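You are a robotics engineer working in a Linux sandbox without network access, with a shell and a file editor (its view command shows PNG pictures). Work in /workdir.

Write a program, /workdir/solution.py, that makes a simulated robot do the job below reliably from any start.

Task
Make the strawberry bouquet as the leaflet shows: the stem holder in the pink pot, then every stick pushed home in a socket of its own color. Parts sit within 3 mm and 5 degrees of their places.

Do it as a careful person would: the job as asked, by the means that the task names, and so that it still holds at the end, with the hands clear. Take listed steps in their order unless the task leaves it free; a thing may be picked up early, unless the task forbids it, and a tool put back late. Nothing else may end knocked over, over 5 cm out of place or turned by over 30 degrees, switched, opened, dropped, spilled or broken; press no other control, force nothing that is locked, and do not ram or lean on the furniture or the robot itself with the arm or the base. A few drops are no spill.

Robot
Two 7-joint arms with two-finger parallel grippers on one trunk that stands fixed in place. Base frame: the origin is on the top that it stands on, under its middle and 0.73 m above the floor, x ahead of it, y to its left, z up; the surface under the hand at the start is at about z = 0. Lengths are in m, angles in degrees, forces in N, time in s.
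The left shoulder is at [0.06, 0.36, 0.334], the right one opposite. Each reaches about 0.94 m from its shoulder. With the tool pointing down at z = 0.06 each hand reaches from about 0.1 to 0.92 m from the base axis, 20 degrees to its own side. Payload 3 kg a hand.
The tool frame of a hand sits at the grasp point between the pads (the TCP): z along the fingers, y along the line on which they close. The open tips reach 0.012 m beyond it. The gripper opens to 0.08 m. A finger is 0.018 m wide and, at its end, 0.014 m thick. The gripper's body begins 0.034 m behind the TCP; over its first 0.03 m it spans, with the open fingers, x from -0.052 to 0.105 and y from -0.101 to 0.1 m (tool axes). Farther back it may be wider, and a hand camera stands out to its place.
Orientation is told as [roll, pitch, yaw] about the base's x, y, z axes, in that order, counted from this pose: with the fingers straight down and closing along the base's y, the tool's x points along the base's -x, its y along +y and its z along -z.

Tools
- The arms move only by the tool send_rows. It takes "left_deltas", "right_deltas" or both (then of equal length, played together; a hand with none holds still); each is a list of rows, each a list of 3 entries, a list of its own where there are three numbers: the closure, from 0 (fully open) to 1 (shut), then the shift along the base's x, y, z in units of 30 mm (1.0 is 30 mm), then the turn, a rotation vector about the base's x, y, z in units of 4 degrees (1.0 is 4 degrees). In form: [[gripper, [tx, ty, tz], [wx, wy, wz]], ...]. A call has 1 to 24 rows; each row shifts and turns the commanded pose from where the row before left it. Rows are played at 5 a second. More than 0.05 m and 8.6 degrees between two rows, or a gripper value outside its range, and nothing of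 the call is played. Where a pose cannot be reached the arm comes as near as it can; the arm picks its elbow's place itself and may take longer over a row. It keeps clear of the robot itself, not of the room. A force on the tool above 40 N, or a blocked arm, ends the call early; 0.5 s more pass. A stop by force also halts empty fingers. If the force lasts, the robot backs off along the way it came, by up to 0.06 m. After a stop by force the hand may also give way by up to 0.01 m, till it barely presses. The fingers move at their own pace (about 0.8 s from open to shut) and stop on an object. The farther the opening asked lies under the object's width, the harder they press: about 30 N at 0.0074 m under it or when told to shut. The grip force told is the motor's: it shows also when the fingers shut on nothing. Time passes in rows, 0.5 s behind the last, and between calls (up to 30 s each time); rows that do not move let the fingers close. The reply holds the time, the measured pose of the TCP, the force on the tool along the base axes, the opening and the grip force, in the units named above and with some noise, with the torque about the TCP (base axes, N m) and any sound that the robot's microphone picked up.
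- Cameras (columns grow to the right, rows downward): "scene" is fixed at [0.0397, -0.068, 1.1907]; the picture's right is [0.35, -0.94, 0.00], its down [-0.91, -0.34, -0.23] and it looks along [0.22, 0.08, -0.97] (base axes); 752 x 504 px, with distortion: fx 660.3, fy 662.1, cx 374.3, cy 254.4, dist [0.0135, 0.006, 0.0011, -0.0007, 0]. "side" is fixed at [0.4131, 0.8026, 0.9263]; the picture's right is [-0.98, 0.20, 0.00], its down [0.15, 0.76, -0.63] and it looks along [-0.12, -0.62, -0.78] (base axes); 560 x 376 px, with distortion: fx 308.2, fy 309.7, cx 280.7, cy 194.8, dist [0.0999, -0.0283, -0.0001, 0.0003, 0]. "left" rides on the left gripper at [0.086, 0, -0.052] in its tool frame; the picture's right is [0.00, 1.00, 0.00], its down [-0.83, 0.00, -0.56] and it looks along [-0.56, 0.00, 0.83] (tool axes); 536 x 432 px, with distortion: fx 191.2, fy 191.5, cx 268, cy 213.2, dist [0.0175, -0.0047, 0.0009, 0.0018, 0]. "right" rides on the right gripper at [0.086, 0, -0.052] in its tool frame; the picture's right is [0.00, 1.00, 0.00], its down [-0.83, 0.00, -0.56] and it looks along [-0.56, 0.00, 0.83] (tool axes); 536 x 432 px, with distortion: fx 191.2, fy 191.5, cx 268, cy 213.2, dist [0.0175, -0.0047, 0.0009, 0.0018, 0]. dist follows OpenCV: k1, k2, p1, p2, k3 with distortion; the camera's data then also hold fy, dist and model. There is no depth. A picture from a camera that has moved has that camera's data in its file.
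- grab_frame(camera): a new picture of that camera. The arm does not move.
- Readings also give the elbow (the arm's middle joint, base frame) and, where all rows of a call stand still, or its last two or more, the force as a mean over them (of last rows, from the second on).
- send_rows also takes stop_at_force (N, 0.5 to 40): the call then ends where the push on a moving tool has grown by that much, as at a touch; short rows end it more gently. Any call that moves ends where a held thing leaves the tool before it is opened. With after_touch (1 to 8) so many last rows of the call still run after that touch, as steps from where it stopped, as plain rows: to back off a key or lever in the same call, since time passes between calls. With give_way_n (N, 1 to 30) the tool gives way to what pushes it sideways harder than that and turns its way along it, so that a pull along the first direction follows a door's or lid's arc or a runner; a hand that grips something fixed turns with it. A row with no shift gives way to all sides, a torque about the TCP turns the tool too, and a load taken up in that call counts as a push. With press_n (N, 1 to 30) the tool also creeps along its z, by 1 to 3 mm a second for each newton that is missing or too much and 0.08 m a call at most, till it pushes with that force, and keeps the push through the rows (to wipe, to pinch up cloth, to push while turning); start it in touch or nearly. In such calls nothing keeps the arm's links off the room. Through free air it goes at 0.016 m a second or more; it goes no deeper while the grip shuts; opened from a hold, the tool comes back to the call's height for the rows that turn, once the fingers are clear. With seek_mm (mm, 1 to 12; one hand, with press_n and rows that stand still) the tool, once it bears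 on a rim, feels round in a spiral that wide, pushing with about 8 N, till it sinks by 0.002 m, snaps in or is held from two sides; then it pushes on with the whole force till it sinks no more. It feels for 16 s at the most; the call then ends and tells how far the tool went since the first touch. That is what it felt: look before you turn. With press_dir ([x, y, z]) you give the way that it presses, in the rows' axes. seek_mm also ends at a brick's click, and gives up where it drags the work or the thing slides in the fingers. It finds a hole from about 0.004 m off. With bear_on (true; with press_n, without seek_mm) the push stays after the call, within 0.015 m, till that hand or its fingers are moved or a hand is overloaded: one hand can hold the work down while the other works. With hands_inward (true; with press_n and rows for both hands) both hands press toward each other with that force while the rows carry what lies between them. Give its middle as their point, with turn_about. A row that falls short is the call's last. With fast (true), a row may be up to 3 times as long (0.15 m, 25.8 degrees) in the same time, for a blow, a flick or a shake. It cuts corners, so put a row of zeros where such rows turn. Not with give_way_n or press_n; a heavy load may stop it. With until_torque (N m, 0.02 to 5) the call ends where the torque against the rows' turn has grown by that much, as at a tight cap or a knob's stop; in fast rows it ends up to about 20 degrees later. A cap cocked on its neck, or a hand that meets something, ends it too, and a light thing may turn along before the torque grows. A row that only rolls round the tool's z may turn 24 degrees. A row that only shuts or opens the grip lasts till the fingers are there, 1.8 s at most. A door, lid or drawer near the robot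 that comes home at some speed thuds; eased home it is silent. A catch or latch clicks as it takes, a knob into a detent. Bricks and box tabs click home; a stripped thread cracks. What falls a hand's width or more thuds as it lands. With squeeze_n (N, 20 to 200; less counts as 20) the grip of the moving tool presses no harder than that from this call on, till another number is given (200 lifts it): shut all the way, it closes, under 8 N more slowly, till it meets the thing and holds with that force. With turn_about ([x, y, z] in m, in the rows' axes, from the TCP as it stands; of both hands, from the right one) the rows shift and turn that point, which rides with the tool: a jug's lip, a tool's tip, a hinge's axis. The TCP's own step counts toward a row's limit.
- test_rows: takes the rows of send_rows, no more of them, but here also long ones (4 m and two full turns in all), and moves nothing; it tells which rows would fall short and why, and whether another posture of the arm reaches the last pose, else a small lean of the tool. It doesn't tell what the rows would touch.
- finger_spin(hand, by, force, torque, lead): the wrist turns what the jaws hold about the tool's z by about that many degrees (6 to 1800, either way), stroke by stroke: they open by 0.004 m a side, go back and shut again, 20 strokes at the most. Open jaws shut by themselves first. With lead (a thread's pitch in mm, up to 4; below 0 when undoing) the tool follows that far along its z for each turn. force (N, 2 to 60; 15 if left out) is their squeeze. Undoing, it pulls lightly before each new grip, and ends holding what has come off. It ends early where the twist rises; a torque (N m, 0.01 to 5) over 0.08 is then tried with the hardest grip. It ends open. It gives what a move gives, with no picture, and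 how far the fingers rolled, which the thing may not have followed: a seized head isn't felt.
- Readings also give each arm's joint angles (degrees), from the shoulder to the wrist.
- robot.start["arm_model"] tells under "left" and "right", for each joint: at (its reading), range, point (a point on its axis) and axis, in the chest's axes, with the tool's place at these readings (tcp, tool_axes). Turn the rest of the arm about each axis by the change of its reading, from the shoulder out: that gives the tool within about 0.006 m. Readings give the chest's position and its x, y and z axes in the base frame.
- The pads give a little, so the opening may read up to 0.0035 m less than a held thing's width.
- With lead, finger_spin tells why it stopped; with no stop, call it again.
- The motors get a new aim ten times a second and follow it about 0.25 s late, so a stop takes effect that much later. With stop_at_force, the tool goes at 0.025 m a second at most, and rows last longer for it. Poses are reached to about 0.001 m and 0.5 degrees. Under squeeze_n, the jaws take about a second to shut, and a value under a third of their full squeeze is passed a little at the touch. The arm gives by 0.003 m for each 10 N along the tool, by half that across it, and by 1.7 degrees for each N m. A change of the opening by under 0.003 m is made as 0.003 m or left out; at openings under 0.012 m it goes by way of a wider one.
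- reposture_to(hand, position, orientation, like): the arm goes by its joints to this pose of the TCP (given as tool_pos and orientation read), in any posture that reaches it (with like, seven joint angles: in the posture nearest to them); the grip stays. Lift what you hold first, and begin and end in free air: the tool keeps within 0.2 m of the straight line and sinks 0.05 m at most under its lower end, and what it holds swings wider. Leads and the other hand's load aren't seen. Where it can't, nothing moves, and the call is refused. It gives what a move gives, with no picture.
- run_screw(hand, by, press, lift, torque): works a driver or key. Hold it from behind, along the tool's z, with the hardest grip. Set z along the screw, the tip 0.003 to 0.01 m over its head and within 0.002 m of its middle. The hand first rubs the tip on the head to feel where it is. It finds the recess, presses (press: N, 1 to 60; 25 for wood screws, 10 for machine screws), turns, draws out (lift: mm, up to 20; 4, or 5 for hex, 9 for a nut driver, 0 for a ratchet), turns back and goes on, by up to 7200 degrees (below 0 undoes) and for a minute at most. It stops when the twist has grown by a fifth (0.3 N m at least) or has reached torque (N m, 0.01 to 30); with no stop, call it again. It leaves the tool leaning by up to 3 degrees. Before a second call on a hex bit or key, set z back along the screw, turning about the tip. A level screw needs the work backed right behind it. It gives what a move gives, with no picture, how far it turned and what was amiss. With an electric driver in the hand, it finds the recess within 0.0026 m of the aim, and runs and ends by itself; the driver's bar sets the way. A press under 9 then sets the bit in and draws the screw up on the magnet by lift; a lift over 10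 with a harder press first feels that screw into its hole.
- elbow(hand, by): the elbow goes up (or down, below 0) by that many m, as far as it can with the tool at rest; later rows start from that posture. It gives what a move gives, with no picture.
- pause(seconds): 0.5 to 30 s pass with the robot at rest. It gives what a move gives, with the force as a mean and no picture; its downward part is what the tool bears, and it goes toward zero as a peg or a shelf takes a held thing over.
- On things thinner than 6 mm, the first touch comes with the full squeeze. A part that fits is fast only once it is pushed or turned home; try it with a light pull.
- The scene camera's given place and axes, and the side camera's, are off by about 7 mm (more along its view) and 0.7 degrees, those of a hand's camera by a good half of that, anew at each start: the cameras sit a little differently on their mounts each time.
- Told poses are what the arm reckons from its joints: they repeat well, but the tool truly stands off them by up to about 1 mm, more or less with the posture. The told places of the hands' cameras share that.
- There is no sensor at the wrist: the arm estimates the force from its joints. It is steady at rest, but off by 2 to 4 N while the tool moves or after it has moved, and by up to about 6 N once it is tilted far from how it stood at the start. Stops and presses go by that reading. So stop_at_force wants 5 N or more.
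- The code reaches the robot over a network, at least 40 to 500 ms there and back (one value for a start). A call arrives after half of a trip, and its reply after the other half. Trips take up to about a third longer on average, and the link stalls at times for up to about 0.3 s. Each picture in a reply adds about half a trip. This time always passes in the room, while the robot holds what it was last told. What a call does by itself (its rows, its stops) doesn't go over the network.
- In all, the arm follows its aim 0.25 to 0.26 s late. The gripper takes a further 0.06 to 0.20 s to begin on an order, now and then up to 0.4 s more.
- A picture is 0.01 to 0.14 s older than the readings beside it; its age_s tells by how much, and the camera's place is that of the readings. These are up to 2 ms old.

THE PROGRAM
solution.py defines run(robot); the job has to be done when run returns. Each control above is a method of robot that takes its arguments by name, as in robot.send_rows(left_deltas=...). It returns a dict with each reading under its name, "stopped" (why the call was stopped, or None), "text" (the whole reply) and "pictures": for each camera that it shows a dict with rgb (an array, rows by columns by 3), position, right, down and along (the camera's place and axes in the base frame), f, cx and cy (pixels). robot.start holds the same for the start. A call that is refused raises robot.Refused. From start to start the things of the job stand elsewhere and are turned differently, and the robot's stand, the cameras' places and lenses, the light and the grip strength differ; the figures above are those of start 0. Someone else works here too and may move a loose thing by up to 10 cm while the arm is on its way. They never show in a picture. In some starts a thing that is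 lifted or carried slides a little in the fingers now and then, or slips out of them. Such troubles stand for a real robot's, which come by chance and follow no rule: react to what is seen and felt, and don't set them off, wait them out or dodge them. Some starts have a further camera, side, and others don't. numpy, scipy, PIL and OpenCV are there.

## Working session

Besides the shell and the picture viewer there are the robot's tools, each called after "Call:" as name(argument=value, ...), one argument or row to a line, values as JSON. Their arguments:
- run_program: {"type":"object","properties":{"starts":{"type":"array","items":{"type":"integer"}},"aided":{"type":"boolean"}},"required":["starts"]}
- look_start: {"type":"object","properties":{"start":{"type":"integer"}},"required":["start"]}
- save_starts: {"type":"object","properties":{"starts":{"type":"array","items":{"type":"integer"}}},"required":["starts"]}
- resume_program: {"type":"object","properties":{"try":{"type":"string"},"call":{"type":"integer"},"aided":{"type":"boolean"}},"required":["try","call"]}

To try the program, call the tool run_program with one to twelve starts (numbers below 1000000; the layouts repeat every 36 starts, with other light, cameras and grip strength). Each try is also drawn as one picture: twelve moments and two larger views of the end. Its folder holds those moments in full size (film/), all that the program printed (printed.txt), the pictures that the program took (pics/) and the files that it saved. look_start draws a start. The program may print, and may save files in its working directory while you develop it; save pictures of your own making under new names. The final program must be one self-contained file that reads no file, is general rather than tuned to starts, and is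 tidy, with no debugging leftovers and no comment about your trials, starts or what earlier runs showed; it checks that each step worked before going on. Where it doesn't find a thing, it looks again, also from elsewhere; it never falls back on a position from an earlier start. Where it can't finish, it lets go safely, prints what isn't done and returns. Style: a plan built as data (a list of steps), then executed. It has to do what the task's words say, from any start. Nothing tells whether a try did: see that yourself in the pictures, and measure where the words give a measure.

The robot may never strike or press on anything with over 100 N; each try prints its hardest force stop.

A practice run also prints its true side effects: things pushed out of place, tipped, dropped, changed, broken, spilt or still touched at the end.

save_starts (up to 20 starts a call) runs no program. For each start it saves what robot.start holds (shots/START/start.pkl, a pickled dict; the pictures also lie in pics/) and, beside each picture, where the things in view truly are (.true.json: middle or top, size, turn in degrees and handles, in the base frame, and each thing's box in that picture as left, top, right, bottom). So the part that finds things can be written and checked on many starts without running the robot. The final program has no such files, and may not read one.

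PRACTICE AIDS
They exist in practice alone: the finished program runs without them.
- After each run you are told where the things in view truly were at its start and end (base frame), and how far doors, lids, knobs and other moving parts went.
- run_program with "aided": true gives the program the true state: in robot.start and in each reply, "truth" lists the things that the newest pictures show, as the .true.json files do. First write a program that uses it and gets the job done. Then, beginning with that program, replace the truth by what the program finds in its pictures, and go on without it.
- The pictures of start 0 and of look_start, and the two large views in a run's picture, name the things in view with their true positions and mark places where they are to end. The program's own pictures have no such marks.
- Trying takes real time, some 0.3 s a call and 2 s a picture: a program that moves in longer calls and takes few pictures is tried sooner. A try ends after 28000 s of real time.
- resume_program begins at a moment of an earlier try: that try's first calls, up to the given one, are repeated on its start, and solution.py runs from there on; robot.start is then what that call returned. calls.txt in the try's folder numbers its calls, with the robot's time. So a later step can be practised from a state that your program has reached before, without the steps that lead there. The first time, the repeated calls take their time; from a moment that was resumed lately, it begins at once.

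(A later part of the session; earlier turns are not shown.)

```bash
cd /workdir && cat src/a_geom.py src/b_arm.py
```

```text
"""Builds the strawberry bouquet: the stem holder into the pot, then every stick into its socket.

The hand cameras survey the table and a model of it is kept up to date.  For each stick a short
list of steps (pick, hand over, insert) is planned against that model and then carried out; every
step is checked by sight or by feel, and a step that fails leads to a new look and a new plan.
"""
import itertools
from dataclasses import dataclass, field, replace
from functools import cached_property

import cv2
import numpy as np
from scipy import ndimage, optimize
from scipy.spatial import cKDTree
from scipy.spatial.transform import Rotation

MM = 0.001
DEG = np.pi / 180
EX, EY, EZ = np.eye(3)
HANDS = ("left", "right")
OTHER = {"left": "right", "right": "left"}


class Setback(Exception):
    """A step did not work out; the table has to be looked at again."""


# ---------------------------------------------------------------------------- geometry
# Poses are 4 x 4 matrices; most helpers take whole stacks of them.

def norm(v):
    return np.linalg.norm(v, axis=-1)


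def unit(v):
    v = np.asarray(v, float)
    return v / np.maximum(norm(v), 1e-12)[..., None]


def across(v, axis):
    """The part of v at right angles to a unit axis."""
    return v - axis * np.sum(v * axis, axis=-1, keepdims=True)


def angle_between(a, b):
    return np.arccos(np.clip(np.sum(unit(a) * unit(b), axis=-1), -1, 1))


def heading(azimuth, elevation=0.0):
    flat = np.cos(elevation)
    return np.stack(np.broadcast_arrays(flat * np.cos(azimuth), flat * np.sin(azimuth), np.sin(elevation)), -1)


def spin(axis, angle):
    """Rotation matrices about coordinate axis 0, 1 or 2."""
    i, j = (axis + 1) % 3, (axis + 2) % 3
    out = np.zeros(np.shape(angle) + (3, 3))
    out[..., axis, axis] = 1
    out[..., i, i] = out[..., j, j] = np.cos(angle)
    out[..., j, i] = np.sin(angle)
    out[..., i, j] = -out[..., j, i]
    return out


def pose(position=(0, 0, 0), axes=np.eye(3)):
    position, axes = np.asarray(position, float), np.asarray(axes, float)
    out = np.zeros(np.broadcast_shapes(position.shape[:-1], axes.shape[:-2]) + (4, 4))
    out[..., :3, :3], out[..., :3, 3], out[..., 3, 3] = axes, position, 1
    return out


def axes_from(z, x_hint=(0.6, 0.48, 0.64)):
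    z = unit(z)
    x = unit(across(np.asarray(x_hint, float), z))
    return np.stack(np.broadcast_arrays(x, np.cross(z, x), z), -1)


def invert(frames):
    back = np.swapaxes(frames[..., :3, :3], -1, -2)
    return pose(-np.einsum("...ij,...j->...i", back, frames[..., :3, 3]), back)


def place(frames, points):
    """Points (N, 3) given in the frames, in the frames' parent: (..., N, 3)."""
    return points @ np.swapaxes(frames[..., :3, :3], -1, -2) + frames[..., None, :3, 3]


def shifted(frames, shift):
    return pose(frames[..., :3, 3] + shift, frames[..., :3, :3])


def twisted(frame, twist):
    """The frame moved by (shift, rotation vector), both in its own axes."""
    return frame @ pose(twist[:3], Rotation.from_rotvec(twist[3:]).as_matrix())


def offset(start, end):
    """Shift and rotation vector, in base axes, that lead from one pose to another."""
    return end[:3, 3] - start[:3, 3], Rotation.from_matrix(end[:3, :3] @ start[:3, :3].T).as_rotvec()


def between(start, end, share):
    shift, turn = offset(start, end)
    return pose(start[:3, 3] + shift * share, Rotation.from_rotvec(turn * share).as_matrix() @ start[:3, :3])


def grid(*ranges):
    """All combinations of the values, one row each."""
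    return np.stack(np.meshgrid(*ranges, indexing="ij"), -1).reshape(-1, len(ranges)).astype(float)


def span(low, high, step):
    return np.linspace(low, high, max(2, int(np.ceil(abs(high - low) / step)) + 1))


def balls(centres, radius):
    """Rows of (x, y, z, radius)."""
    centres = np.reshape(centres, (-1, 3))
    return np.column_stack([centres, np.broadcast_to(radius, len(centres))])


def place_balls(frames, local):
    centres = place(frames, local[:, :3])
    return np.concatenate([centres, np.broadcast_to(local[:, 3:], centres.shape[:-1] + (1,))], -1)


def ball_gap(these, those):
    """Least distance from each set of balls (M, K, 4) to the balls (N, 4) or (M, N, 4)."""
    a, b = these[..., :3], those[..., :3]
    squared = (a * a).sum(-1)[..., None] + (b * b).sum(-1)[..., None, :] - 2 * a @ np.swapaxes(b, -1, -2)
    gaps = np.sqrt(np.maximum(squared, 0)) - these[..., 3:] - those[..., None, :, 3]
    return gaps.min((-1, -2), initial=1.0)


def box_gap(x, y, z, box):
    """Signed distance from points to the box (x0, x1, y0, y1, z0, z1)."""
    d = [np.abs(v - (lo + hi) / 2) - (hi - lo) / 2 for v, lo, hi in zip((x, y, z), box[::2], box[1::2])]
    outside = np.sqrt(sum(np.maximum(v, 0) ** 2 for v in d))
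    return outside + np.minimum(np.maximum(np.maximum(d[0], d[1]), d[2]), 0)


# ---------------------------------------------------------------------------- the arms

TOOL_DOWN = np.diag([-1.0, 1.0, -1.0])
FULL_OPENING = 80 * MM
JOINT_OFFSETS = np.array([[0, 0, 0], [0, 0, 0], [0, 0, 0], [82.5, 0, 316], [-82.5, 0, 384],
                          [0, 0, 0], [-88, 0, 107], [0, 0, 100]]) * MM
# Balls (link, x, y, z, radius) that wrap the links of the right arm; the left is its mirror image.
LINK_BALLS = np.array([
    [0, 0, 0, -165, 62], [0, 0, -10, -110, 64], [0, 0, -35, -55, 64], [0, 0, -68, 0, 64],
    [1, 0, 20, 0, 64], [1, 0, 68, 0, 64], [1, 0, 35, 55, 64], [1, 0, 10, 110, 62], [1, 0, 0, 165, 60],
    [2, 0, 0, 220, 60], [2, 30, 15, 270, 62], [2, 82, 55, 316, 60],
    [3, 0, -55, 0, 60], [3, 0, 0, 0, 58], [3, -45, -20, 45, 62], [3, -82, 0, 95, 60],
    [4, 0, 0, -235, 58], [4, 0, 25, -185, 52], [4, 0, 60, -140, 42], [4, 0, 82, -95, 40],
    [4, 0, 88, -50, 44], [4, 0, 78, 0, 52], [4, 0, 30, 0, 56],
    [5, 0, -5, 0, 54], [5, -45, 0, -15, 54], [5, -88, 0, -35, 50], [5, -88, 0, 0, 50], [5, -88, 0, 35, 48]])
LINK_OF_BALL = LINK_BALLS[:, 0]
# Boxes of the gripper in the tool frame, mirrored in y: body, collar, block, camera, stalk, wrist.
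BODY_BOXES = np.array([
    [-21, 21, -103, 103, -125, -34], [-30, 30, -40, 40, -115, -70], [-53, -20, -19, 19, -87, -45],
    [74, 112, -15, 15, -86, -51], [20, 80, -6, 6, -103, -70], [-45, 45, -45, 45, -165, -111],
    [-26, 26, -95, 95, -163, -118]]) * MM
# Boxes of a finger, with y counted from its pad.
FINGER_BOXES = np.array([[-9, 9, 0, 14, -6, 12], [-10, 10, 1, 20, -18, -6], [-11, 11, 4, 27, -36, -18]]) * MM
BODY_BALLS = np.vstack([
    balls(grid([0], span(-84, 84, 28), [-54, -80, -106]), 25), balls([[-35, 0, -58], [-35, 0, -76]], 25),
    balls([94, 0, -68], 23), balls([[35, 0, -95], [50, 0, -88], [65, 0, -81]], 10),
    balls([0, 0, -138], 52), balls([[0, -68, -140], [0, 68, -140]], 30)]) * MM
FINGER_BALLS = np.array([[0, 7, 4, 11], [0, 10, -8, 11], [0, 16, -20, 12], [0, 17, -30, 12]]) * MM
# The camera's frame (right, down, along) in the tool frame, as built.
CAMERA_MOUNT = pose([0.086, 0, -0.052], np.array([[0, 1, 0], [-0.828, 0, -0.5607], [-0.5607, 0, 0.828]]).T)


def both_fingers(points, opening):
    one = np.array(points, float)
    one[:, 1] += opening / 2
    two = one.copy()
    two[:, 1] *= -1
    return np.vstack([one, two])


def hand_balls(opening):
    return np.vstack([BODY_BALLS, both_fingers(FINGER_BALLS, opening)])


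def hand_corners(opening):
    def corners(boxes):
        return np.vstack([grid(box[:2], box[2:4], box[4:]) for box in boxes])
    return np.vstack([corners(BODY_BOXES), both_fingers(corners(FINGER_BOXES), opening)])


def hand_gaps(tools, opening, things, way_in=0.0, shut_to=None):
    """Least distance of the fingers and of the body from the balls, for each tool pose.

    way_in adds the room swept while coming in along the tool's z, shut_to that swept by closing.
    """
    fingers, body = np.ones((2, len(tools)))
    if len(things) == 0:
        return fingers, body
    stretch = np.array([0, 0, 0, 0, -way_in, 0])
    pad = np.array([0, 0, opening if shut_to is None else shut_to, opening, 0, 0]) / 2
    chunk = max(1, 200000 // len(things))
    for first in range(0, len(tools), chunk):
        local = place(invert(tools[first:first + chunk]), things[:, :3]).astype(np.float32)
        x, y, z = local[..., 0], np.abs(local[..., 1]), local[..., 2]
        reach = things[:, 3] + 0.04
        which, ball = np.nonzero((x > -0.053 - reach) & (x < 0.112 + reach) & (y < 0.103 + reach)
                                 & (z < 0.012 + reach) & (z > -0.165 - way_in - reach))
        x, y, z = x[which, ball], y[which, ball], z[which, ball]
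        for out, boxes in ((fingers, FINGER_BOXES + pad), (body, BODY_BOXES)):
            gaps = np.min([box_gap(x, y, z, (box + stretch).tolist()) for box in boxes], 0)
            np.minimum.at(out, first + which, gaps - things[ball, 3])
    return np.minimum(fingers, 0.04), np.minimum(body, 0.04)


class Arm:
    """Kinematics of one arm.  Postures are in radians, with the same sense on both sides."""

    def __init__(self, name, start):
        model = start["arm_model"][name]
        self.name = name
        self.sense = np.array([-1, 1, -1, 1, -1, 1, -1]) if name == "left" else np.ones(7)
        self.shoulder = np.array(model["point"][0]) + start["chest position"]
        self.low, self.high = np.sort(np.array(model["range"]) * DEG * self.sense[:, None], 1).T
        self.foot = balls(self.shoulder * [1, 1, 0] + [[0, 0, 0.02], [0, 0, 0.09], [-0.07, 0, 0.04]],
                          [0.105, 0.08, 0.105])

    def frames(self, postures):
        """The seven link frames and the tool frame: (..., 8, 4, 4)."""
        frame, out = pose(self.shoulder), []
        for joint in range(7):
            frame = frame @ pose(JOINT_OFFSETS[joint], spin(1 if joint % 2 else 2, postures[..., joint]))
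            out.append(frame)
        return np.stack(out + [frame @ pose(JOINT_OFFSETS[7])], -3)

    def tool(self, postures):
        return self.frames(postures)[..., 7, :, :]

    def link_balls(self, frames):
        links = frames[..., LINK_OF_BALL, :3, :]
        local = LINK_BALLS[:, 1:4] * MM * [1, self.sense[0], 1]
        centres = np.einsum("...kij,kj->...ki", links[..., :3], local) + links[..., 3]
        return np.concatenate([centres, np.broadcast_to(LINK_BALLS[:, 4:] * MM, centres.shape[:-1] + (1,))], -1)

    def balls(self, posture, opening):
        frames = self.frames(posture)
        return np.vstack([self.foot, self.link_balls(frames), place_balls(frames[7], hand_balls(opening))])

    def slack(self, postures):
        """How far the postures stay from the joint limits."""
        return np.minimum(postures - self.low, self.high - postures).min(-1)

    def solve(self, tools, step=5 * DEG, slack=4 * DEG):
        """Postures for the tool poses, sampled over the last joint: (index of the pose, posture)."""
        tools = np.reshape(tools, (-1, 4, 4))
        last = np.arange(self.low[6] + slack, self.high[6] - slack, step)
        wrist = tools[:, None, :3, :3] @ spin(2, -last)
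        back = np.einsum("nkji,nj->nki", wrist, self.shoulder - tools[:, :3, 3]) + JOINT_OFFSETS[6:].sum(0)
        (ux, _, uz), (fx, _, fz) = JOINT_OFFSETS[3:5]
        upper, fore = np.hypot(ux, uz), np.hypot(fx, fz)
        bend = ((back ** 2).sum(-1) - upper ** 2 - fore ** 2) / (2 * upper * fore)
        q4 = np.arccos(np.clip(bend, -1, 1)) + np.arctan2(ux, uz) - np.arctan2(fx, fz)
        side, ahead = uz * np.sin(q4) - ux * np.cos(q4) - fx, -(ux * np.sin(q4) + uz * np.cos(q4) + fz)
        reach = np.hypot(back[..., 0], back[..., 2])
        index, k = np.nonzero((np.abs(bend) < 0.96) & (np.abs(ahead) < reach) & (q4 < self.high[3] - slack))
        back, wrist, q4, side, ahead, reach = (v[index, k] for v in (back, wrist, q4, side, ahead, reach))
        found = []
        for flip in (1, -1):
            q6 = flip * np.arccos(ahead / reach) - np.arctan2(back[:, 0], back[:, 2])
            q6 = (q6 + np.pi / 2) % (2 * np.pi) - np.pi / 2
            q5 = np.arctan2(-back[:, 1] * side, (np.cos(q6) * back[:, 0] + np.sin(q6) * back[:, 2]) * side)
            axes = wrist @ spin(1, -q6) @ spin(2, -q5) @ spin(1, -q4)
            for lean in (1, -1):
                found.append(np.stack([np.arctan2(lean * axes[:, 1, 2], lean * axes[:, 0, 2]),
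                                       lean * np.arccos(np.clip(axes[:, 2, 2], -1, 1)),
                                       np.arctan2(lean * axes[:, 2, 1], -lean * axes[:, 2, 0]),
                                       q4, q5, q6, last[k]], 1))
        postures, index = np.concatenate(found), np.tile(index, 4)
        keep = (self.slack(postures) > slack) & (np.abs(postures[:, [0, 2]]).max(1) < 115 * DEG)
        return index[keep], postures[keep]

    def follow(self, posture, goal, step=0.012):
        """The postures that the controller takes on a straight move, or None where it would fall short."""
        start = self.tool(posture)
        shift, turn = offset(start, goal)
        trail = [posture]
        for share in span(0, 1, step / max(norm(shift), 0.15 * norm(turn), 1e-6))[1:]:
            aim, q = between(start, goal, share), trail[-1]
            for _ in range(2):
                frames = self.frames(q)
                axes = frames[np.arange(7), :3, [2, 1, 2, 1, 2, 1, 2]]
                jacobian = np.hstack([np.cross(axes, frames[7, :3, 3] - frames[:7, :3, 3]), axes]).T
                miss = np.concatenate(offset(frames[7], aim))
                q = q + jacobian.T @ np.linalg.solve(jacobian @ jacobian.T + 1e-6 * np.eye(6), miss)
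            if self.slack(q) < 1.5 * DEG or np.abs(q - trail[-1]).max() > 14 * DEG or q[3] < 38 * DEG:
                return None
            trail.append(q)
        return np.array(trail)

    def strain(self, postures):
        """A cost that favours an upright elbow and joints well inside their ranges."""
        room = np.minimum(postures - self.low, self.high - postures)
        near_limit = np.exp(-room / (np.array([15, 15, 15, 5, 15, 12, 15]) * DEG)).sum(-1)
        return (postures[..., [0, 2, 4]] ** 2 @ [0.15, 0.3, 0.15]) + 1.5 * near_limit
```

```bash
cd /workdir && cat src/c_things.py src/d_view.py
```

```text
# ---------------------------------------------------------------------------- the things

@dataclass(eq=False)
class Solid:
    """A convex part of one colour, given by points that span it."""
    points: np.ndarray
    colour: str


@dataclass(eq=False)
class Thing:
    """Something with a pose.  leeway says how far a fit may shift it and turn it about its pivot."""
    frame: np.ndarray
    leeway: np.ndarray
    solids: tuple = ()
    filling: np.ndarray = None
    shaft = None
    pivot = np.zeros(3)

    @property
    def position(self):
        return self.frame[:3, 3]

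    @property
    def axis(self):
        return self.frame[:3, 2]

    def balls(self):
        return place_balls(self.frame, self.filling)


def leeway(shift_mm, turn_deg):
    return np.concatenate([np.broadcast_to(shift_mm, 3) * MM, np.broadcast_to(turn_deg, 3) * DEG])


def rings(profile, count=24):
    """Points of a body of revolution, from its (radius, height) pairs."""
    around = heading(np.arange(count) * 2 * np.pi / count)
    return np.vstack([around * radius + EZ * height for radius, height in profile])


def ring_of_balls(radius, height, size):
    return balls(rings([(radius, height)], max(1, int(2 * np.pi * radius / (0.8 * size)))), size)


SLIDING = leeway([8, 8, 0.01], [0.01, 0.01, 6])
SHAFT_RADIUS = 2 * MM
SOCKET_DEPTH = 27 * MM
HOLDER_SEAT = 50 * MM
HOLDER_RADIUS, HOLDER_TOP = 54 * MM, 8 * MM
POT_RIM = (66.7 * MM, 76 * MM)
RACK_HEIGHT = 30 * MM
RACK_HOLES = ((2, 4), (3, 3))
RACK_PITCH, RACK_FLOOR = 60 * MM, 6 * MM
LEAFLET_WIDTH, LEAFLET_FOOT, LEAFLET_TOP = 0.422, np.array([0, 0, 0.0046]), np.array([0.1417, 0, 0.25])

BERRY = rings(np.array([(3.6, 27.7), (8.7, 23.5), (13.2, 15.6), (16.3, 7.3), (17.5, 0.5), (16.6, -7.4), (14.8, -10),
                        (7, -13.7)]) * MM)
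BERRY_FILLING = np.array([[0, 0, 2, 17], [0, 0, 11, 14.3], [0, 0, 20, 9], [0, 0, -13, 10], [8, 0, -3, 9], [-8, 0, -3, 9],
                          [0, 8, -3, 9], [0, -8, -3, 9]]) * MM
HEART = np.array([[side * x, y, z] for x, z in [(0, -16), (15.4, -0.3), (17.6, 5.5), (16.4, 10.3), (12.2, 13.7)]
                  for side in (-1, 1) for y in (-5.7, 5.7)]) * MM
HEART_FILLING = balls(np.array([[x, 0, z] for x, z in [(-11.5, 7), (-6, 7.5), (0, 5), (6, 7.5), (11.5, 7), (-10, 2),
                                                       (10, 2), (-5, -3), (5, -3), (0, -9)]]) * MM, 7 * MM)


@dataclass(eq=False)
class Kind:
    """A kind of stick, with the ring of sockets that takes it."""
    name: str
    count: int
    length: float  # from the middle of the head to the tip
    colour: str
    socket_colour: str
    ring: float  # radius on which the sockets' mouths lie
    height: float
    lean: float
    first_azimuth: float
    tube: float  # outer radius of a socket
    flat: bool = False

    @property
    def thickness(self):
        return 12 * MM if self.flat else 34 * MM

    def mouths(self):
        """Frames of the sockets' mouths on the holder: z points out of the socket, y away from the middle."""
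        azimuths = self.first_azimuth + np.arange(self.count) * 2 * np.pi / self.count
        return pose(heading(azimuths) * self.ring + EZ * self.height,
                    spin(2, azimuths - np.pi / 2) @ spin(0, -self.lean))


# In the order of the leaflet.
KINDS = (Kind("gold strawberry", 1, 114.2 * MM, "gold", "gold", 0, 55 * MM, 0, 0, 8.3 * MM),
         Kind("white strawberry", 4, 114 * MM, "white", "white", 25.8 * MM, 32.5 * MM, 16.7 * DEG, 45 * DEG, 6.1 * MM),
         Kind("chocolate heart", 4, 142 * MM, "red", "red", 36.4 * MM, 31.2 * MM, 22 * DEG, 0, 5 * MM, flat=True),
         Kind("pink strawberry", 8, 85.7 * MM, "pink", "rose", 50.5 * MM, 30.1 * MM, 32.3 * DEG, 22.5 * DEG, 5.5 * MM))
SOCKETS = [(kind, mouth) for kind in KINDS for mouth in kind.mouths()]


class Stick(Thing):
    """Its frame sits in the head, with z from the tip to the head and y square to a heart's faces."""

    def __init__(self, kind, frame, racked=False, socket=None):
        self.kind, self.racked, self.socket = kind, racked, socket
        self.head = HEART_FILLING if kind.flat else BERRY_FILLING
        self.stem = balls(np.outer(span(-18 * MM, -kind.length, 5 * MM), EZ), SHAFT_RADIUS + 0.5 * MM)
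        roll = 20 if kind.flat else 0.01
        super().__init__(frame, leeway(0.7, [2, 2, roll]) if self.standing else leeway(6, [8, 8, roll]),
                         (Solid(HEART if kind.flat else BERRY, kind.colour),), np.vstack([self.head, self.stem]))
        self.core = 0.7 * self.solids[0].points[np.linspace(0, len(self.solids[0].points) - 1, 20).astype(int)]
        self.shaft = ((20 if kind.flat else 25) * MM, kind.length - (SOCKET_DEPTH if self.standing else 0))
        if self.standing:
            self.pivot = -EZ * kind.length

    @property
    def standing(self):
        return self.racked or self.socket is not None

    @property
    def tip(self):
        return self.position - self.axis * self.kind.length


def make_holder(frame):
    solids = [Solid(rings([(HOLDER_RADIUS, 0), (HOLDER_RADIUS, HOLDER_TOP)], 48), "leaf")]
    filling = [ring_of_balls(radius * MM, 3.5 * MM, 6 * MM) for radius in (50, 38, 24, 10)]
    for kind, mouth in SOCKETS:
        length = (kind.height - HOLDER_TOP) / np.cos(kind.lean)
        solids.append(Solid(place(mouth, rings([(kind.tube, 0), (kind.tube, -length)], 16)), kind.socket_colour))
        filling.append(place_balls(mouth, balls(np.outer(span(-3 * MM, -length, 6 * MM), EZ), kind.tube + 0.3 * MM)))
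    return Thing(frame, SLIDING, tuple(solids), np.vstack(filling))


def make_pot(frame):
    radius, height = POT_RIM
    filling = [ring_of_balls(radius - 4 * MM, height - 4 * MM, 5 * MM)]
    filling += [ring_of_balls(radius * wide - 12 * MM, height * high, 12 * MM)
                for wide, high in ((0.96, 0.7), (0.91, 0.45), (0.86, 0.18))]
    return Thing(frame, SLIDING, (Solid(rings([POT_RIM], 60), "pink"),), np.vstack(filling))


def make_block(frame, size):
    """A wooden rack or tray."""
    x, y = np.array(size) / 2
    edge, bulk = 4 * MM, 12 * MM
    outline = np.vstack([grid(span(edge - x, x - edge, edge * 1.5), [edge - y, y - edge], [RACK_HEIGHT - edge]),
                         grid([edge - x, x - edge], span(edge - y, y - edge, edge * 1.5), [RACK_HEIGHT - edge])])
    inside = grid(span(bulk - x, x - bulk, bulk * 1.2), span(bulk - y, y - bulk, bulk * 1.2), [RACK_HEIGHT - bulk])
    return Thing(frame, SLIDING, (Solid(grid([-x, x], [-y, y], [0, RACK_HEIGHT]), "wood"),),
                 np.vstack([balls(outline, edge + MM), balls(inside, bulk + MM)]))


def make_leaflet(frame):
    """Its frame sits in the middle of its foot, with x toward its back."""
    y, rise = LEAFLET_WIDTH / 2, LEAFLET_TOP - LEAFLET_FOOT
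    behind = unit(np.cross(EY, rise))

    def sheet(shares, widths, size):
        share, width = grid(shares, widths).T
        return balls(LEAFLET_FOOT + np.outer(share, rise) + np.outer(width, EY) + behind * size * 0.8, size)

    filling = [sheet(span(0.06, 0.94, 0.07), span(0.02 - y, y - 0.02, 0.02), 0.02),
               sheet([0, 1], span(-y, y, 0.01), 0.007), sheet(span(0, 1, 0.035), [-y, y], 0.007),
               balls(grid([LEAFLET_TOP[0]], span(0.03 - y, y - 0.03, 0.04), span(0.03, 0.18, 0.04)), 0.03)]
    corners = np.array([end + side * y * EY for end in (LEAFLET_FOOT, LEAFLET_TOP) for side in (-1, 1)])
    return Thing(frame, SLIDING, (Solid(corners, "white"),), np.vstack(filling))


# ---------------------------------------------------------------------------- pictures

# Colours as log-chroma (rose, blue) relative to the table's green, and their spreads.
COLOURS = {"table": (0, 0, 0.035, 0.07), "leaf": (-0.30, -0.35, 0.12, 0.14), "white": (0.18, 0.07, 0.04, 0.06),
           "gold": (0.15, -0.50, 0.055, 0.25), "wood": (0.30, -0.22, 0.04, 0.11), "pink": (0.42, 0.16, 0.07, 0.06),
           "rose": (0.74, 0.28, 0.14, 0.08), "red": (1.25, 0.03, 0.30, 0.14)}
SHADE = {name: index for index, name in enumerate(COLOURS)}
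PALETTE = np.array(list(COLOURS.values()), np.float32)


def colour_shares(tones):
    """From (..., rose, blue, log brightness), the likelihood of each of the colours."""
    grain = (1.5 * np.exp(-tones[..., 2:])) ** 2
    misfit = sum((tones[..., i:i + 1] - PALETTE[:, i]) ** 2 / (PALETTE[:, i + 2] ** 2 + grain) for i in (0, 1))
    likely = 1 / (1 + misfit / 6) ** 4
    return likely / (likely.sum(-1, keepdims=True) + 0.01)


def sample(image, pixels):
    """The image between its pixels; zero outside."""
    flat = np.clip(pixels.reshape(-1, 2), -9, 9999).astype(np.float32)
    rows = np.resize(flat, (len(flat) // 1024 + 1, 1024, 2)) if len(flat) else np.zeros((1, 1, 2), np.float32)
    values = cv2.remap(image, rows, None, cv2.INTER_LINEAR).reshape((-1,) + image.shape[2:])
    return values[:len(flat)].reshape(pixels.shape[:-1] + image.shape[2:])


def ridge(middle, one_side, other_side):
    """How much a spot looks like a pale thin line between its two neighbours."""
    one, two = middle - one_side, middle - other_side
    peak = np.where(one * two > 0, np.sign(one) * np.minimum(np.abs(one), np.abs(two)), 0)
    to_white = PALETTE[SHADE["white"], :2] - (one_side + other_side)[..., :2] / 2
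    paler = (peak[..., :2] * to_white).sum(-1) / (norm(to_white) + 0.05)
    return np.maximum(np.maximum(peak[..., 2], 0.3 * peak[..., 2]) + 3 * paler, 0)


class Camera(Thing):
    """Its frame is the correction to its told place; it also remembers how it shows the table's green."""

    def __init__(self):
        super().__init__(pose(), leeway([3, 3, 6], 0.4))
        self.green = np.array([-0.13, -0.14], np.float32)

    def balance(self, tones):
        some = tones[::4, ::4].reshape(-1, 3)
        some = some[some[:, 2] > 3.8, :2]
        for _ in range(3):
            near = some[(np.abs(some - self.green) < [0.07, 0.16]).all(1)]
            self.green = ((near.sum(0) + 300 * self.green) / (len(near) + 300)).astype(np.float32)
        tones[..., :2] -= self.green


class View:
    """A picture, freed of distortion, and where it was taken from."""

    def __init__(self, picture, camera):
        self.camera, self.wobble = camera, Thing(pose(), leeway(0.6, 0.08))
        axes = np.array([picture[key] for key in ("right", "down", "along")]).T
        self.told = pose(picture["position"], Rotation.from_matrix(axes).as_matrix())
        self.focus = np.array([picture["f"], picture.get("fy", picture["f"])])
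        self.centre = np.array([picture["cx"], picture["cy"]])
        self.lens = np.array([[self.focus[0], 0, self.centre[0]], [0, self.focus[1], self.centre[1]], [0, 0, 1]])
        rgb = np.asarray(picture["rgb"], np.float32)
        maps = cv2.initUndistortRectifyMap(self.lens, np.array(picture.get("dist", np.zeros(5)), float), None,
                                           self.lens, rgb.shape[1::-1], cv2.CV_32FC1)
        rgb = cv2.GaussianBlur(cv2.remap(rgb, *maps, cv2.INTER_CUBIC), (0, 0), 0.7)
        red, green, blue = np.moveaxis(np.log(np.maximum(rgb, 0) + 4), -1, 0)
        self.tones = np.dstack([red - green + (blue - green) / 3, blue - green, (red + green + blue) / 3])
        camera.balance(self.tones)
        self.open = cv2.erode(cv2.remap(np.ones(rgb.shape[:2], np.float32), *maps, cv2.INTER_NEAREST),
                              np.ones((5, 5)), borderValue=0)

    @property
    def frame(self):
        return self.told @ self.camera.frame @ self.wobble.frame

    @cached_property
    def shares(self):
        return colour_shares(self.tones)

    @cached_property
    def ridges(self):
        def moved(step):
            return cv2.warpAffine(self.tones, np.column_stack([np.eye(2), step]), self.open.shape[::-1])
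        steps = [width * heading(angle)[:2] for width in (3, 6) for angle in np.arange(4) * np.pi / 4]
        strength = np.max([ridge(self.tones, moved(step), moved(-step)) for step in steps], 0)
        return cv2.GaussianBlur(cv2.dilate(np.minimum(strength / 0.25, 1).astype(np.float32), np.ones((2, 2))), (0, 0), 1)

    def project(self, points):
        """Pixels and depths of points; those behind the camera land far outside the picture."""
        frame = self.frame
        local = (points - frame[:3, 3]) @ frame[:3, :3]
        depth = np.maximum(local[..., 2], 1e-4)
        return local[..., :2] / depth[..., None] * self.focus + self.centre, depth

    def paint(self, mask, points, grow=0):
        """Clears the mask where the convex body spanned by the points is seen."""
        pixels, depth = self.project(points)
        if (depth > 0.01).sum() > 2:
            hull = cv2.convexHull(np.round(pixels[depth > 0.01]).astype(np.int32))
            cv2.fillConvexPoly(mask, hull, 0)
            if grow:
                cv2.polylines(mask, [hull], True, 0, 2 * grow)

    def paint_balls(self, mask, some, grow=0.0):
        octagon = rings([(1, 0)], 8)
        for ball in some[self.project(some[:, :3])[1] > some[:, 3] + 0.01]:
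            self.paint(mask, ball[:3] + octagon @ axes_from(ball[:3] - self.frame[:3, 3]).T * (ball[3] + grow) * 1.08)

    def hide_gripper(self, opening):
        tool = self.told @ invert(CAMERA_MOUNT)
        corners = hand_corners(opening)[8 * len(BODY_BOXES):]
        for points in corners.reshape(-1, 8, 3):
            self.paint(self.open, place(tool, points), 6)
        self.open[int(self.project(place(tool, np.array([[21, 0, -34]]) * MM))[0][0, 1]) - 8:] = 0


def fuse(views, points, look, masks=None, doubt=0.3):
    """The mean of look(view, pixels) over the views that show the points; near views count more."""
    total, count = 0, doubt
    for view, mask in zip(views, masks or [view.open for view in views]):
        pixels, _ = view.project(points)
        weight = sample(mask, pixels) / (1 + (norm(points - view.frame[:3, 3]) / 0.45) ** 4)
        values = look(view, pixels)
        weight = weight.reshape(weight.shape + (1,) * (values.ndim - weight.ndim))
        total, count = total + weight * values, count + weight
    return total / count


# ---------------------------------------------------------------------------- fitting things to pictures

def outline(view, thing, solid, spacing=4.0):
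    """Points on the solid's outline, in the thing's frame, and the outward normals in the picture."""
    pixels, depth = view.project(place(thing.frame, solid.points))
    if depth.min() < 0.02 or (pixels.min(0) > view.open.shape[::-1]).any() or (pixels.max(0) < 0).any():
        return np.zeros((0, 3)), np.zeros((0, 2))
    hull = cv2.convexHull(pixels.astype(np.float32), returnPoints=False)[:, 0]
    after = np.roll(hull, -1)
    sides = pixels[after] - pixels[hull]
    ends = np.cumsum(norm(sides))
    count = int(np.clip(ends[-1] / spacing, 8, 80))
    along = (np.arange(count) + 0.5) * ends[-1] / count
    side = np.searchsorted(ends, along)
    share = (1 - (ends[side] - along) / norm(sides)[side])[:, None]
    share = share / depth[after[side], None] / (share / depth[after[side], None] + (1 - share) / depth[hull[side], None])
    points = solid.points[hull[side]] * (1 - share) + solid.points[after[side]] * share
    return points, unit(sides[side])[:, ::-1] * [1, -1]


def best_offsets(strength, steps, reach):
    """Where each row of responses peaks, and how much it is to be trusted."""
    peak = np.argmax(strength * np.exp(-0.5 * (steps / reach) ** 2), 1)
    near = np.abs(steps - steps[peak, None]) < 2.1
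    top = (strength * near).max(1, keepdims=True)
    weights = np.maximum(strength - 0.4 * top, 0) * near + 1e-9
    return (weights * steps).sum(1) / weights.sum(1), top[:, 0] ** 2 / (top[:, 0] ** 2 + 0.1 ** 2)


def find_edges(view, pixels, normals, shades, reach):
    """Looks along the normals for the place where the colour ends."""
    steps = np.arange(-int(1.5 * reach) - 4, int(1.5 * reach) + 5.0)
    spots = pixels[:, None] + normals[:, None] * steps[:, None]
    tones = sample(view.tones, spots)
    inside = np.take_along_axis(colour_shares(tones), shades[:, None, None], 2)[..., 0]
    change = norm((tones[:, 4:-2] - tones[:, 2:-4]) * [2.5, 1.5, 0.7])
    ends = np.maximum(inside[:, :-6] + inside[:, 1:-5] - inside[:, 5:-1] - inside[:, 6:], 0) / 2
    shown = sample(view.open, spots)
    return best_offsets(change * ends * shown[:, :-6] * shown[:, 6:], steps[3:-3], reach)


def shaft_strength(view, spots, sideways):
    return ridge(*sample(view.tones, np.array([spots, spots + sideways, spots - sideways]))) * sample(view.open, spots)


@dataclass
class Sightings:
    """Points of a thing, and how far off along their normals a picture shows them."""
    points: np.ndarray
    normals: np.ndarray
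    offsets: np.ndarray
    trust: np.ndarray
    weight: float = 1.0


def sight_outlines(view, thing, reach):
    outlines = [outline(view, thing, solid) for solid in thing.solids]
    points, normals = (np.vstack(part) for part in zip(*outlines))
    shades = np.repeat([SHADE[solid.colour] for solid in thing.solids], [len(part) for part, _ in outlines])
    pixels, _ = view.project(place(thing.frame, points))
    return Sightings(points, normals, *find_edges(view, pixels, normals, shades, reach))


def sight_shaft(view, stick, reach):
    """Sightings of the shaft's middle line and, where it is free, of its tip."""
    points = np.outer(-span(*stick.shaft, 4 * MM), EZ)
    pixels, depth = view.project(place(stick.frame, points))
    length = norm(pixels[-1] - pixels[0])
    if depth.min() < 0.02 or length < 10:
        return []
    along = (pixels[-1] - pixels[0]) / length
    normal = along[::-1] * [1, -1]
    sideways = (1.2 * SHAFT_RADIUS * view.focus[0] / depth + 2)[:, None, None] * normal
    steps = np.arange(-int(1.5 * reach) - 1, int(1.5 * reach) + 1.1, 0.5)
    offsets, trust = best_offsets(shaft_strength(view, pixels[:, None] + normal * steps[:, None], sideways), steps, reach)
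    found = [Sightings(points[:-1], np.tile(normal, (len(points) - 1, 1)), offsets[:-1], trust[:-1],
                       min(3, 1.5 * length / len(points)))]
    if not stick.standing:
        steps = np.arange(-int(3 * reach) - 5, int(3 * reach) + 6.0)
        spots = pixels[-1] + along * steps[:, None] + normal * np.median(offsets[-5:-1])
        line = shaft_strength(view, spots, sideways[-1])
        drop = np.maximum(line[2:-4] - line[4:-2], 0) * np.maximum(1 - 2 * line[6:] / (line[:-6] + 1e-6), 0)
        drop *= sample(view.open, spots[6:])
        found.append(Sightings(points[-1:], along[None], *best_offsets(1.5 * drop[None], steps[3:-3], 2 * reach), 5))
    return found


def sight(view, thing, reach):
    return [sight_outlines(view, thing, reach)] + (sight_shaft(view, thing, reach) if thing.shaft else [])


def support(thing, views):
    """The shares of its outline, and of its shaft, that the pictures bear out."""
    found, expected = np.zeros(2), np.full(2, 4.0)
    for view in views:
        for part, seen in enumerate(sight(view, thing, 2)[:2]):
            expected[part] += sample(view.open, view.project(place(thing.frame, seen.points))[0]).sum()
            found[part] += seen.trust @ np.exp(-(seen.offsets / (1.6, 0.8)[part]) ** 2)
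    return found / expected


def slopes_of(view, thing, seen):
    """How the sighted points move along their normals with a twist of the thing and of the camera."""
    in_camera = invert(view.frame) @ thing.frame
    local = place(in_camera, seen.points)
    pull = seen.normals * view.focus / local[:, 2:]
    pull = np.column_stack([pull, -(pull * local[:, :2]).sum(1) / local[:, 2]])
    own, lens = pull @ in_camera[:3, :3], -np.hstack([pull, np.cross(local, pull)])
    return {thing: np.hstack([own, np.cross(seen.points - thing.pivot, own)]), view.camera: lens, view.wobble: lens}


def fit(things, views, reaches=(5, 3, 2, 1.5), loose=None):
    """Moves the loose ones among things, cameras and wobbles until the outlines match the pictures."""
    loose = list(things) if loose is None else loose
    first = [item.frame for item in loose]
    block = {item: np.arange(6) + 6 * i for i, item in enumerate(loose)}
    stiffness = np.concatenate([item.leeway for item in loose]) ** -2.0
    twists = np.zeros(len(stiffness))
    for reach in reaches:
        terms = []
        for view, thing in itertools.product(views, things):
            for seen in sight(view, thing, reach):
                if seen.trust.sum() > 0.1:
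                    slopes = {item: slope for item, slope in slopes_of(view, thing, seen).items() if item in block}
                    terms.append((np.concatenate([block[item] for item in slopes]), np.hstack(list(slopes.values())),
                                  seen.offsets, seen.trust * seen.weight))
        step = np.zeros(len(twists))
        for scale in (reach, reach / 2, reach / 3):
            matrix, vector = np.diag(stiffness), -stiffness * twists
            for columns, slope, offsets, weight in terms:
                weighted = slope.T * weight / (1 + ((offsets - slope @ step[columns]) / max(scale, 0.6)) ** 2)
                matrix[np.ix_(columns, columns)] += weighted @ slope
                vector[columns] += weighted @ offsets
            step = np.linalg.solve(matrix, vector)
        twists += step
        for item, frame in zip(loose, first):
            item.frame = twisted(frame @ pose(item.pivot), twists[block[item]]) @ pose(-item.pivot)
```

```bash
cd /workdir && cat src/e_find.py
```

```text
# ---------------------------------------------------------------------------- finding the things

CELL = 4 * MM
FLOOR_PLAN = np.stack(np.meshgrid(np.arange(0, 0.9, CELL), np.arange(-0.9, 0.9, CELL), [0], indexing="ij"), -1)[:, :, 0]


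def layer(views, height, colours, masks=None, plan=FLOOR_PLAN):
    """A map of how much the views agree on each of the colours at this height."""
    shades = [SHADE[colour] for colour in colours]
    return fuse(views, plan + EZ * height, lambda view, pixels: sample(view.shares[..., shades], pixels)
                .reshape(pixels.shape[:-1] + (-1,)), masks).astype(np.float32)


def contrast(image, inside, outside):
    """The image's mean over one stencil less its mean over another, at every place."""
    return cv2.filter2D(image, -1, (inside / inside.sum() - outside / outside.sum()).astype(np.float32),
                        borderType=cv2.BORDER_CONSTANT)


def match(image, stencils, reach, yaws, allowed):
    """Where, and how turned, stencils(x, y) give the most contrast: (contrast, frame)."""
    cells = np.arange(-int(reach / CELL), int(reach / CELL) + 1) * CELL
    x, y = np.meshgrid(cells, cells, indexing="ij")
    best = (-1, None)
    for yaw in yaws:
        scores = contrast(image, *stencils(x * np.cos(yaw) + y * np.sin(yaw), y * np.cos(yaw) - x * np.sin(yaw))) * allowed
        cell = np.unravel_index(np.argmax(scores), scores.shape)
        if scores[cell] > best[0]:
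            best = (scores[cell], pose(FLOOR_PLAN[cell], spin(2, yaw)))
    return best


def band(x, y, inner, outer):
    return (np.hypot(x, y) >= inner) & (np.hypot(x, y) < outer)


def green_extent(views):
    """How far the table's green is seen to reach: (right, left, front)."""
    green = cv2.morphologyEx((layer(views, 0, ["table"])[..., 0] > 0.3).astype(np.uint8), cv2.MORPH_OPEN, np.ones((7, 7)))
    xs, ys = FLOOR_PLAN[green.sum(1) > 12, 0, 0], FLOOR_PLAN[0, green.sum(0) > 12, 1]
    if len(xs) == 0 or len(ys) == 0:
        raise Setback("the table is not in sight")
    return ys.min(), ys.max(), xs.max()


class Table:
    """What is known of the table: the walls to its right and front, and the things on it."""

    def __init__(self, right, left, front):
        self.right, self.left, self.front = right, left, front
        self.pot = self.holder = self.leaflet = None
        self.racks, self.sticks = [], []
        # The next workplace, to the left, has a tray and a leaflet of its own.
        self.next_door = [make_block(pose([front - 0.505, left + 0.125, 0]), (0.29, 0.22)),
                          make_leaflet(pose([front - 0.228, left + 0.265, 0]))]

    def inside(self, points, front=0.0):
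        return (points[..., 1] > self.right) & (points[..., 1] < self.left) & (points[..., 0] < self.front - front)

    def fixed_gap(self, points):
        return np.min([points[..., 2], points[..., 1] - self.right, self.front - points[..., 0]], 0)

    def things(self):
        return [self.pot, self.holder, self.leaflet] + self.racks + self.sticks

    def obstacles(self, *ignored):
        return np.vstack([thing.balls() for thing in self.things() + self.next_door if thing not in ignored])

    @property
    def seated(self):
        return (norm((self.holder.position - self.pot.position)[:2]) < 8 * MM
                and abs(self.holder.position[2] - HOLDER_SEAT) < 3 * MM)

    def mouth(self, socket):
        return self.holder.frame @ SOCKETS[socket][1]

    def home(self, socket):
        """The frame of a stick that is pushed home in the socket."""
        return self.mouth(socket) @ pose(EZ * (SOCKETS[socket][0].length - SOCKET_DEPTH))


def find_furniture(table, views):
    """The pot, the racks and the leaflet."""
    on_table = table.inside(FLOOR_PLAN)
    radius, height = POT_RIM
    score, frame = match(layer(views, height, ["pink"])[..., 0], lambda x, y: (
        band(x, y, radius - 10 * MM, radius), band(x, y, radius + 4 * MM, radius + 14 * MM)), 0.09, [0], on_table)
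    if score < 0.12:
        raise Setback("the pot is not in sight")
    table.pot = make_pot(frame)

    wood = layer(views, RACK_HEIGHT, ["wood"])[..., 0]
    for holes in RACK_HOLES:
        def block(x, y):
            beyond = np.maximum(np.abs(x) - holes[0] * RACK_PITCH / 2, np.abs(y) - holes[1] * RACK_PITCH / 2)
            return beyond < 0, (beyond > 0) & (beyond < 0.02)
        score, frame = match(wood, block, 0.17, np.arange(-90, 90, 3) * DEG, on_table)
        if score < 0.25:
            raise Setback("a rack is not in sight")
        table.racks.append(make_block(frame, np.array(holes) * RACK_PITCH))

    def foot(x, y):
        beyond = np.abs(y) - LEAFLET_WIDTH / 2
        return ((x > -0.008) & (x < 0) & (beyond < 0)) | ((np.abs(x) < 0.02) & (beyond > 0) & (beyond < 0.04)), \
            (x > 0) & (x < 0.03) & (beyond < 0)
    score, frame = match(layer(views, 0, ["table"])[..., 0], foot, 0.26, np.arange(-40, 41, 2) * DEG,
                         table.inside(FLOOR_PLAN, front=0.08) & (FLOOR_PLAN[..., 0] > 0.3))
    if score < 0.3:
        raise Setback("the leaflet is not in sight")
    table.leaflet = make_leaflet(frame)


def find_holder(table, views):
    """The holder, on the table or in the pot."""
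    _, frame = match(layer(views, 5 * MM, ["leaf"])[..., 0], lambda x, y: (
        band(x, y, 0, HOLDER_RADIUS), band(x, y, HOLDER_RADIUS, 0.07)), 0.075, [0], table.inside(FLOOR_PLAN))
    spots = np.vstack([place(mouth, np.outer([-4 * MM, -14 * MM], EZ)) for _, mouth in SOCKETS])
    shades = np.repeat([SHADE[kind.socket_colour] for kind, _ in SOCKETS], 2)
    x, y, yaw = grid(span(-6, 6, 3) * MM, span(-6, 6, 3) * MM, np.arange(-45, 45, 2) * DEG).T
    frames = np.vstack([pose(middle + np.outer(x, EX) + np.outer(y, EY), spin(2, yaw))
                        for middle in (frame[:3, 3], table.pot.position + EZ * HOLDER_SEAT)])
    votes = fuse(views, place(frames, spots), lambda view, pixels: sample(view.shares, pixels))
    scores = votes[:, np.arange(len(spots)), shades].mean(1)
    if scores.max() < 0.15:
        raise Setback("the stem holder is not in sight")
    table.holder = make_holder(frames[np.argmax(scores)])


class StickSearch:
    """Finds the sticks one by one, the surest first; what is explained no longer counts as evidence."""

    def __init__(self, table, views):
        self.table, self.views = table, views
        self.masks = [view.open.copy() for view in views]
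        self.explain(table.pot.position + rings([POT_RIM, (0.05, 0)]))
        for thing in (table.leaflet, table.holder):
            for solid in thing.solids:
                if solid.colour != "leaf":
                    self.explain(place(thing.frame, solid.points))

    def explain(self, points):
        for view, mask in zip(self.views, self.masks):
            view.paint(mask, points, 1)

    def missing(self, kind):
        return kind.count - sum(stick.kind is kind for stick in self.table.sticks)

    def nearest(self, point):
        return sorted(self.views, key=lambda view: norm(view.frame[:3, 3] - point))[:9]

    def head_votes(self, sticks):
        """How much of each stick's head shows in its colour."""
        spots = np.array([place(stick.frame, stick.core) for stick in sticks])
        votes = fuse(self.views, spots, lambda view, pixels: sample(view.shares, pixels), self.masks)
        return votes[np.arange(len(sticks)), :, [SHADE[stick.kind.colour] for stick in sticks]].mean(1)

    def shaft_votes(self, kind, head, axes):
        """How much a shaft shows behind the head, for each direction."""
        spots = head - axes[:, None] * span(28 * MM, kind.length - 4 * MM, 8 * MM)[:, None]
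        votes = fuse(self.nearest(head), spots, lambda view, pixels: sample(view.ridges, pixels))
        return np.sort(votes, 1)[:, :int(0.85 * votes.shape[1])].mean(1)

    def settle(self, stick):
        """The guess, turned and fitted to the pictures."""
        if stick.kind.flat:
            turned = [Stick(stick.kind, stick.frame @ pose(axes=spin(2, roll)), stick.racked, stick.socket)
                      for roll in np.arange(0, 180, 10) * DEG]
            stick = turned[np.argmax(self.head_votes(turned))]
        fit([stick], self.nearest(stick.position), (4, 2.5, 1.5))
        return stick

    def standing_guesses(self):
        guesses = [Stick(kind, self.table.home(socket), socket=socket)
                   for socket, (kind, _) in enumerate(SOCKETS) if self.table.seated]
        for rack, holes in zip(self.table.racks, RACK_HOLES):
            feet = grid(*[(np.arange(count) - (count - 1) / 2) * RACK_PITCH for count in holes], [RACK_FLOOR])
            guesses += [Stick(kind, rack.frame @ pose(foot + EZ * kind.length), racked=True)
                        for foot in feet for kind in KINDS]
        return [self.settle(stick) for stick, vote in zip(guesses, self.head_votes(guesses)) if vote > 0.2]

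    def loose_guesses(self):
        table, count = self.table, 6000
        near_table = (FLOOR_PLAN[0, :, 1] > table.right) & (FLOOR_PLAN[0, :, 1] < table.left + 0.15)
        plan = FLOOR_PLAN[FLOOR_PLAN[:, 0, 0] < table.front][:, near_table]
        heights = np.arange(6, 120, 8) * MM
        axes = heading(np.arange(count) * np.pi * (3 - 5 ** 0.5), np.arcsin(np.linspace(-0.65, 1, count)))
        x, y = np.meshgrid(*[np.arange(-8, 9) * CELL] * 2)
        kinds = [kind for kind in KINDS if self.missing(kind)]
        maps = [layer(self.views, height, [kind.colour for kind in kinds], self.masks, plan) for height in heights if kinds]
        for index, kind in enumerate(kinds):
            scores = np.array([contrast(one[..., index], band(x, y, 0, 14 * MM), band(x, y, 0.022, 0.032))
                               + cv2.blur(one[..., index], (5, 5)) for one in maps]) / 2
            peaks = np.argwhere((scores == ndimage.maximum_filter(scores, (5, 7, 7))) & (scores > 0.15))
            for level, row, column in sorted(peaks, key=lambda peak: -scores[tuple(peak)])[:self.missing(kind) + 4]:
                head = plan[row, column] + EZ * heights[level]
                possible = axes[head[2] - axes[:, 2] * kind.length > -6 * MM]
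                votes, tried = self.shaft_votes(kind, head, possible), []
                enough = 0.7 * votes.max()
                while len(tried) < 4 and votes.max() > enough:
                    axis = possible[np.argmax(votes)]
                    votes[possible @ axis > np.cos(12 * DEG)] = 0
                    tried.append(self.settle(Stick(kind, pose(head, axes_from(axis)))))
                yield from tried

    def take_best(self, guesses, needed):
        sharp = {stick: 1 if stick.standing else np.sqrt(support(stick, self.nearest(stick.position)).prod())
                 for stick in guesses}
        while guesses:
            scores = self.head_votes(guesses) * [sharp[stick] for stick in guesses]
            if scores.max() < needed:
                self.table.rest.append((needed, scores.max()))
                return
            best = guesses[np.argmax(scores)]
            best.score = scores.max()
            self.table.sticks.append(best)
            self.explain(place(best.frame, best.solids[0].points))
            self.table.rest += [(needed, c) for s, c in zip(guesses, scores) if not self.missing(best.kind) and s.kind is best.kind and norm(s.position - best.position) > 0.018]
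            guesses = [stick for stick in guesses if self.missing(stick.kind) and norm(stick.position - best.position) > 0.018]

    def run(self):
        self.table.rest = []
        self.take_best(self.standing_guesses(), 0.45)
        self.take_best(list(self.loose_guesses()), 0.12)


def read_table(views, calibrate):
    """A model of the table from the pictures of a survey; the cameras are trued up on the way."""
    table = Table(*green_extent(views))
    cameras = list({view.camera: None for view in views}) if calibrate else []
    find_furniture(table, views)
    things = [table.pot, table.leaflet] + table.racks
    fit(things, views, (7, 5, 3, 2), things + cameras)
    find_holder(table, views)
    fit([table.holder], views, (3, 2, 1.5))
    StickSearch(table, views).run()
    fit(table.things(), views, (2, 1.5), table.things() + cameras + [view.wobble for view in views])
    return table
```

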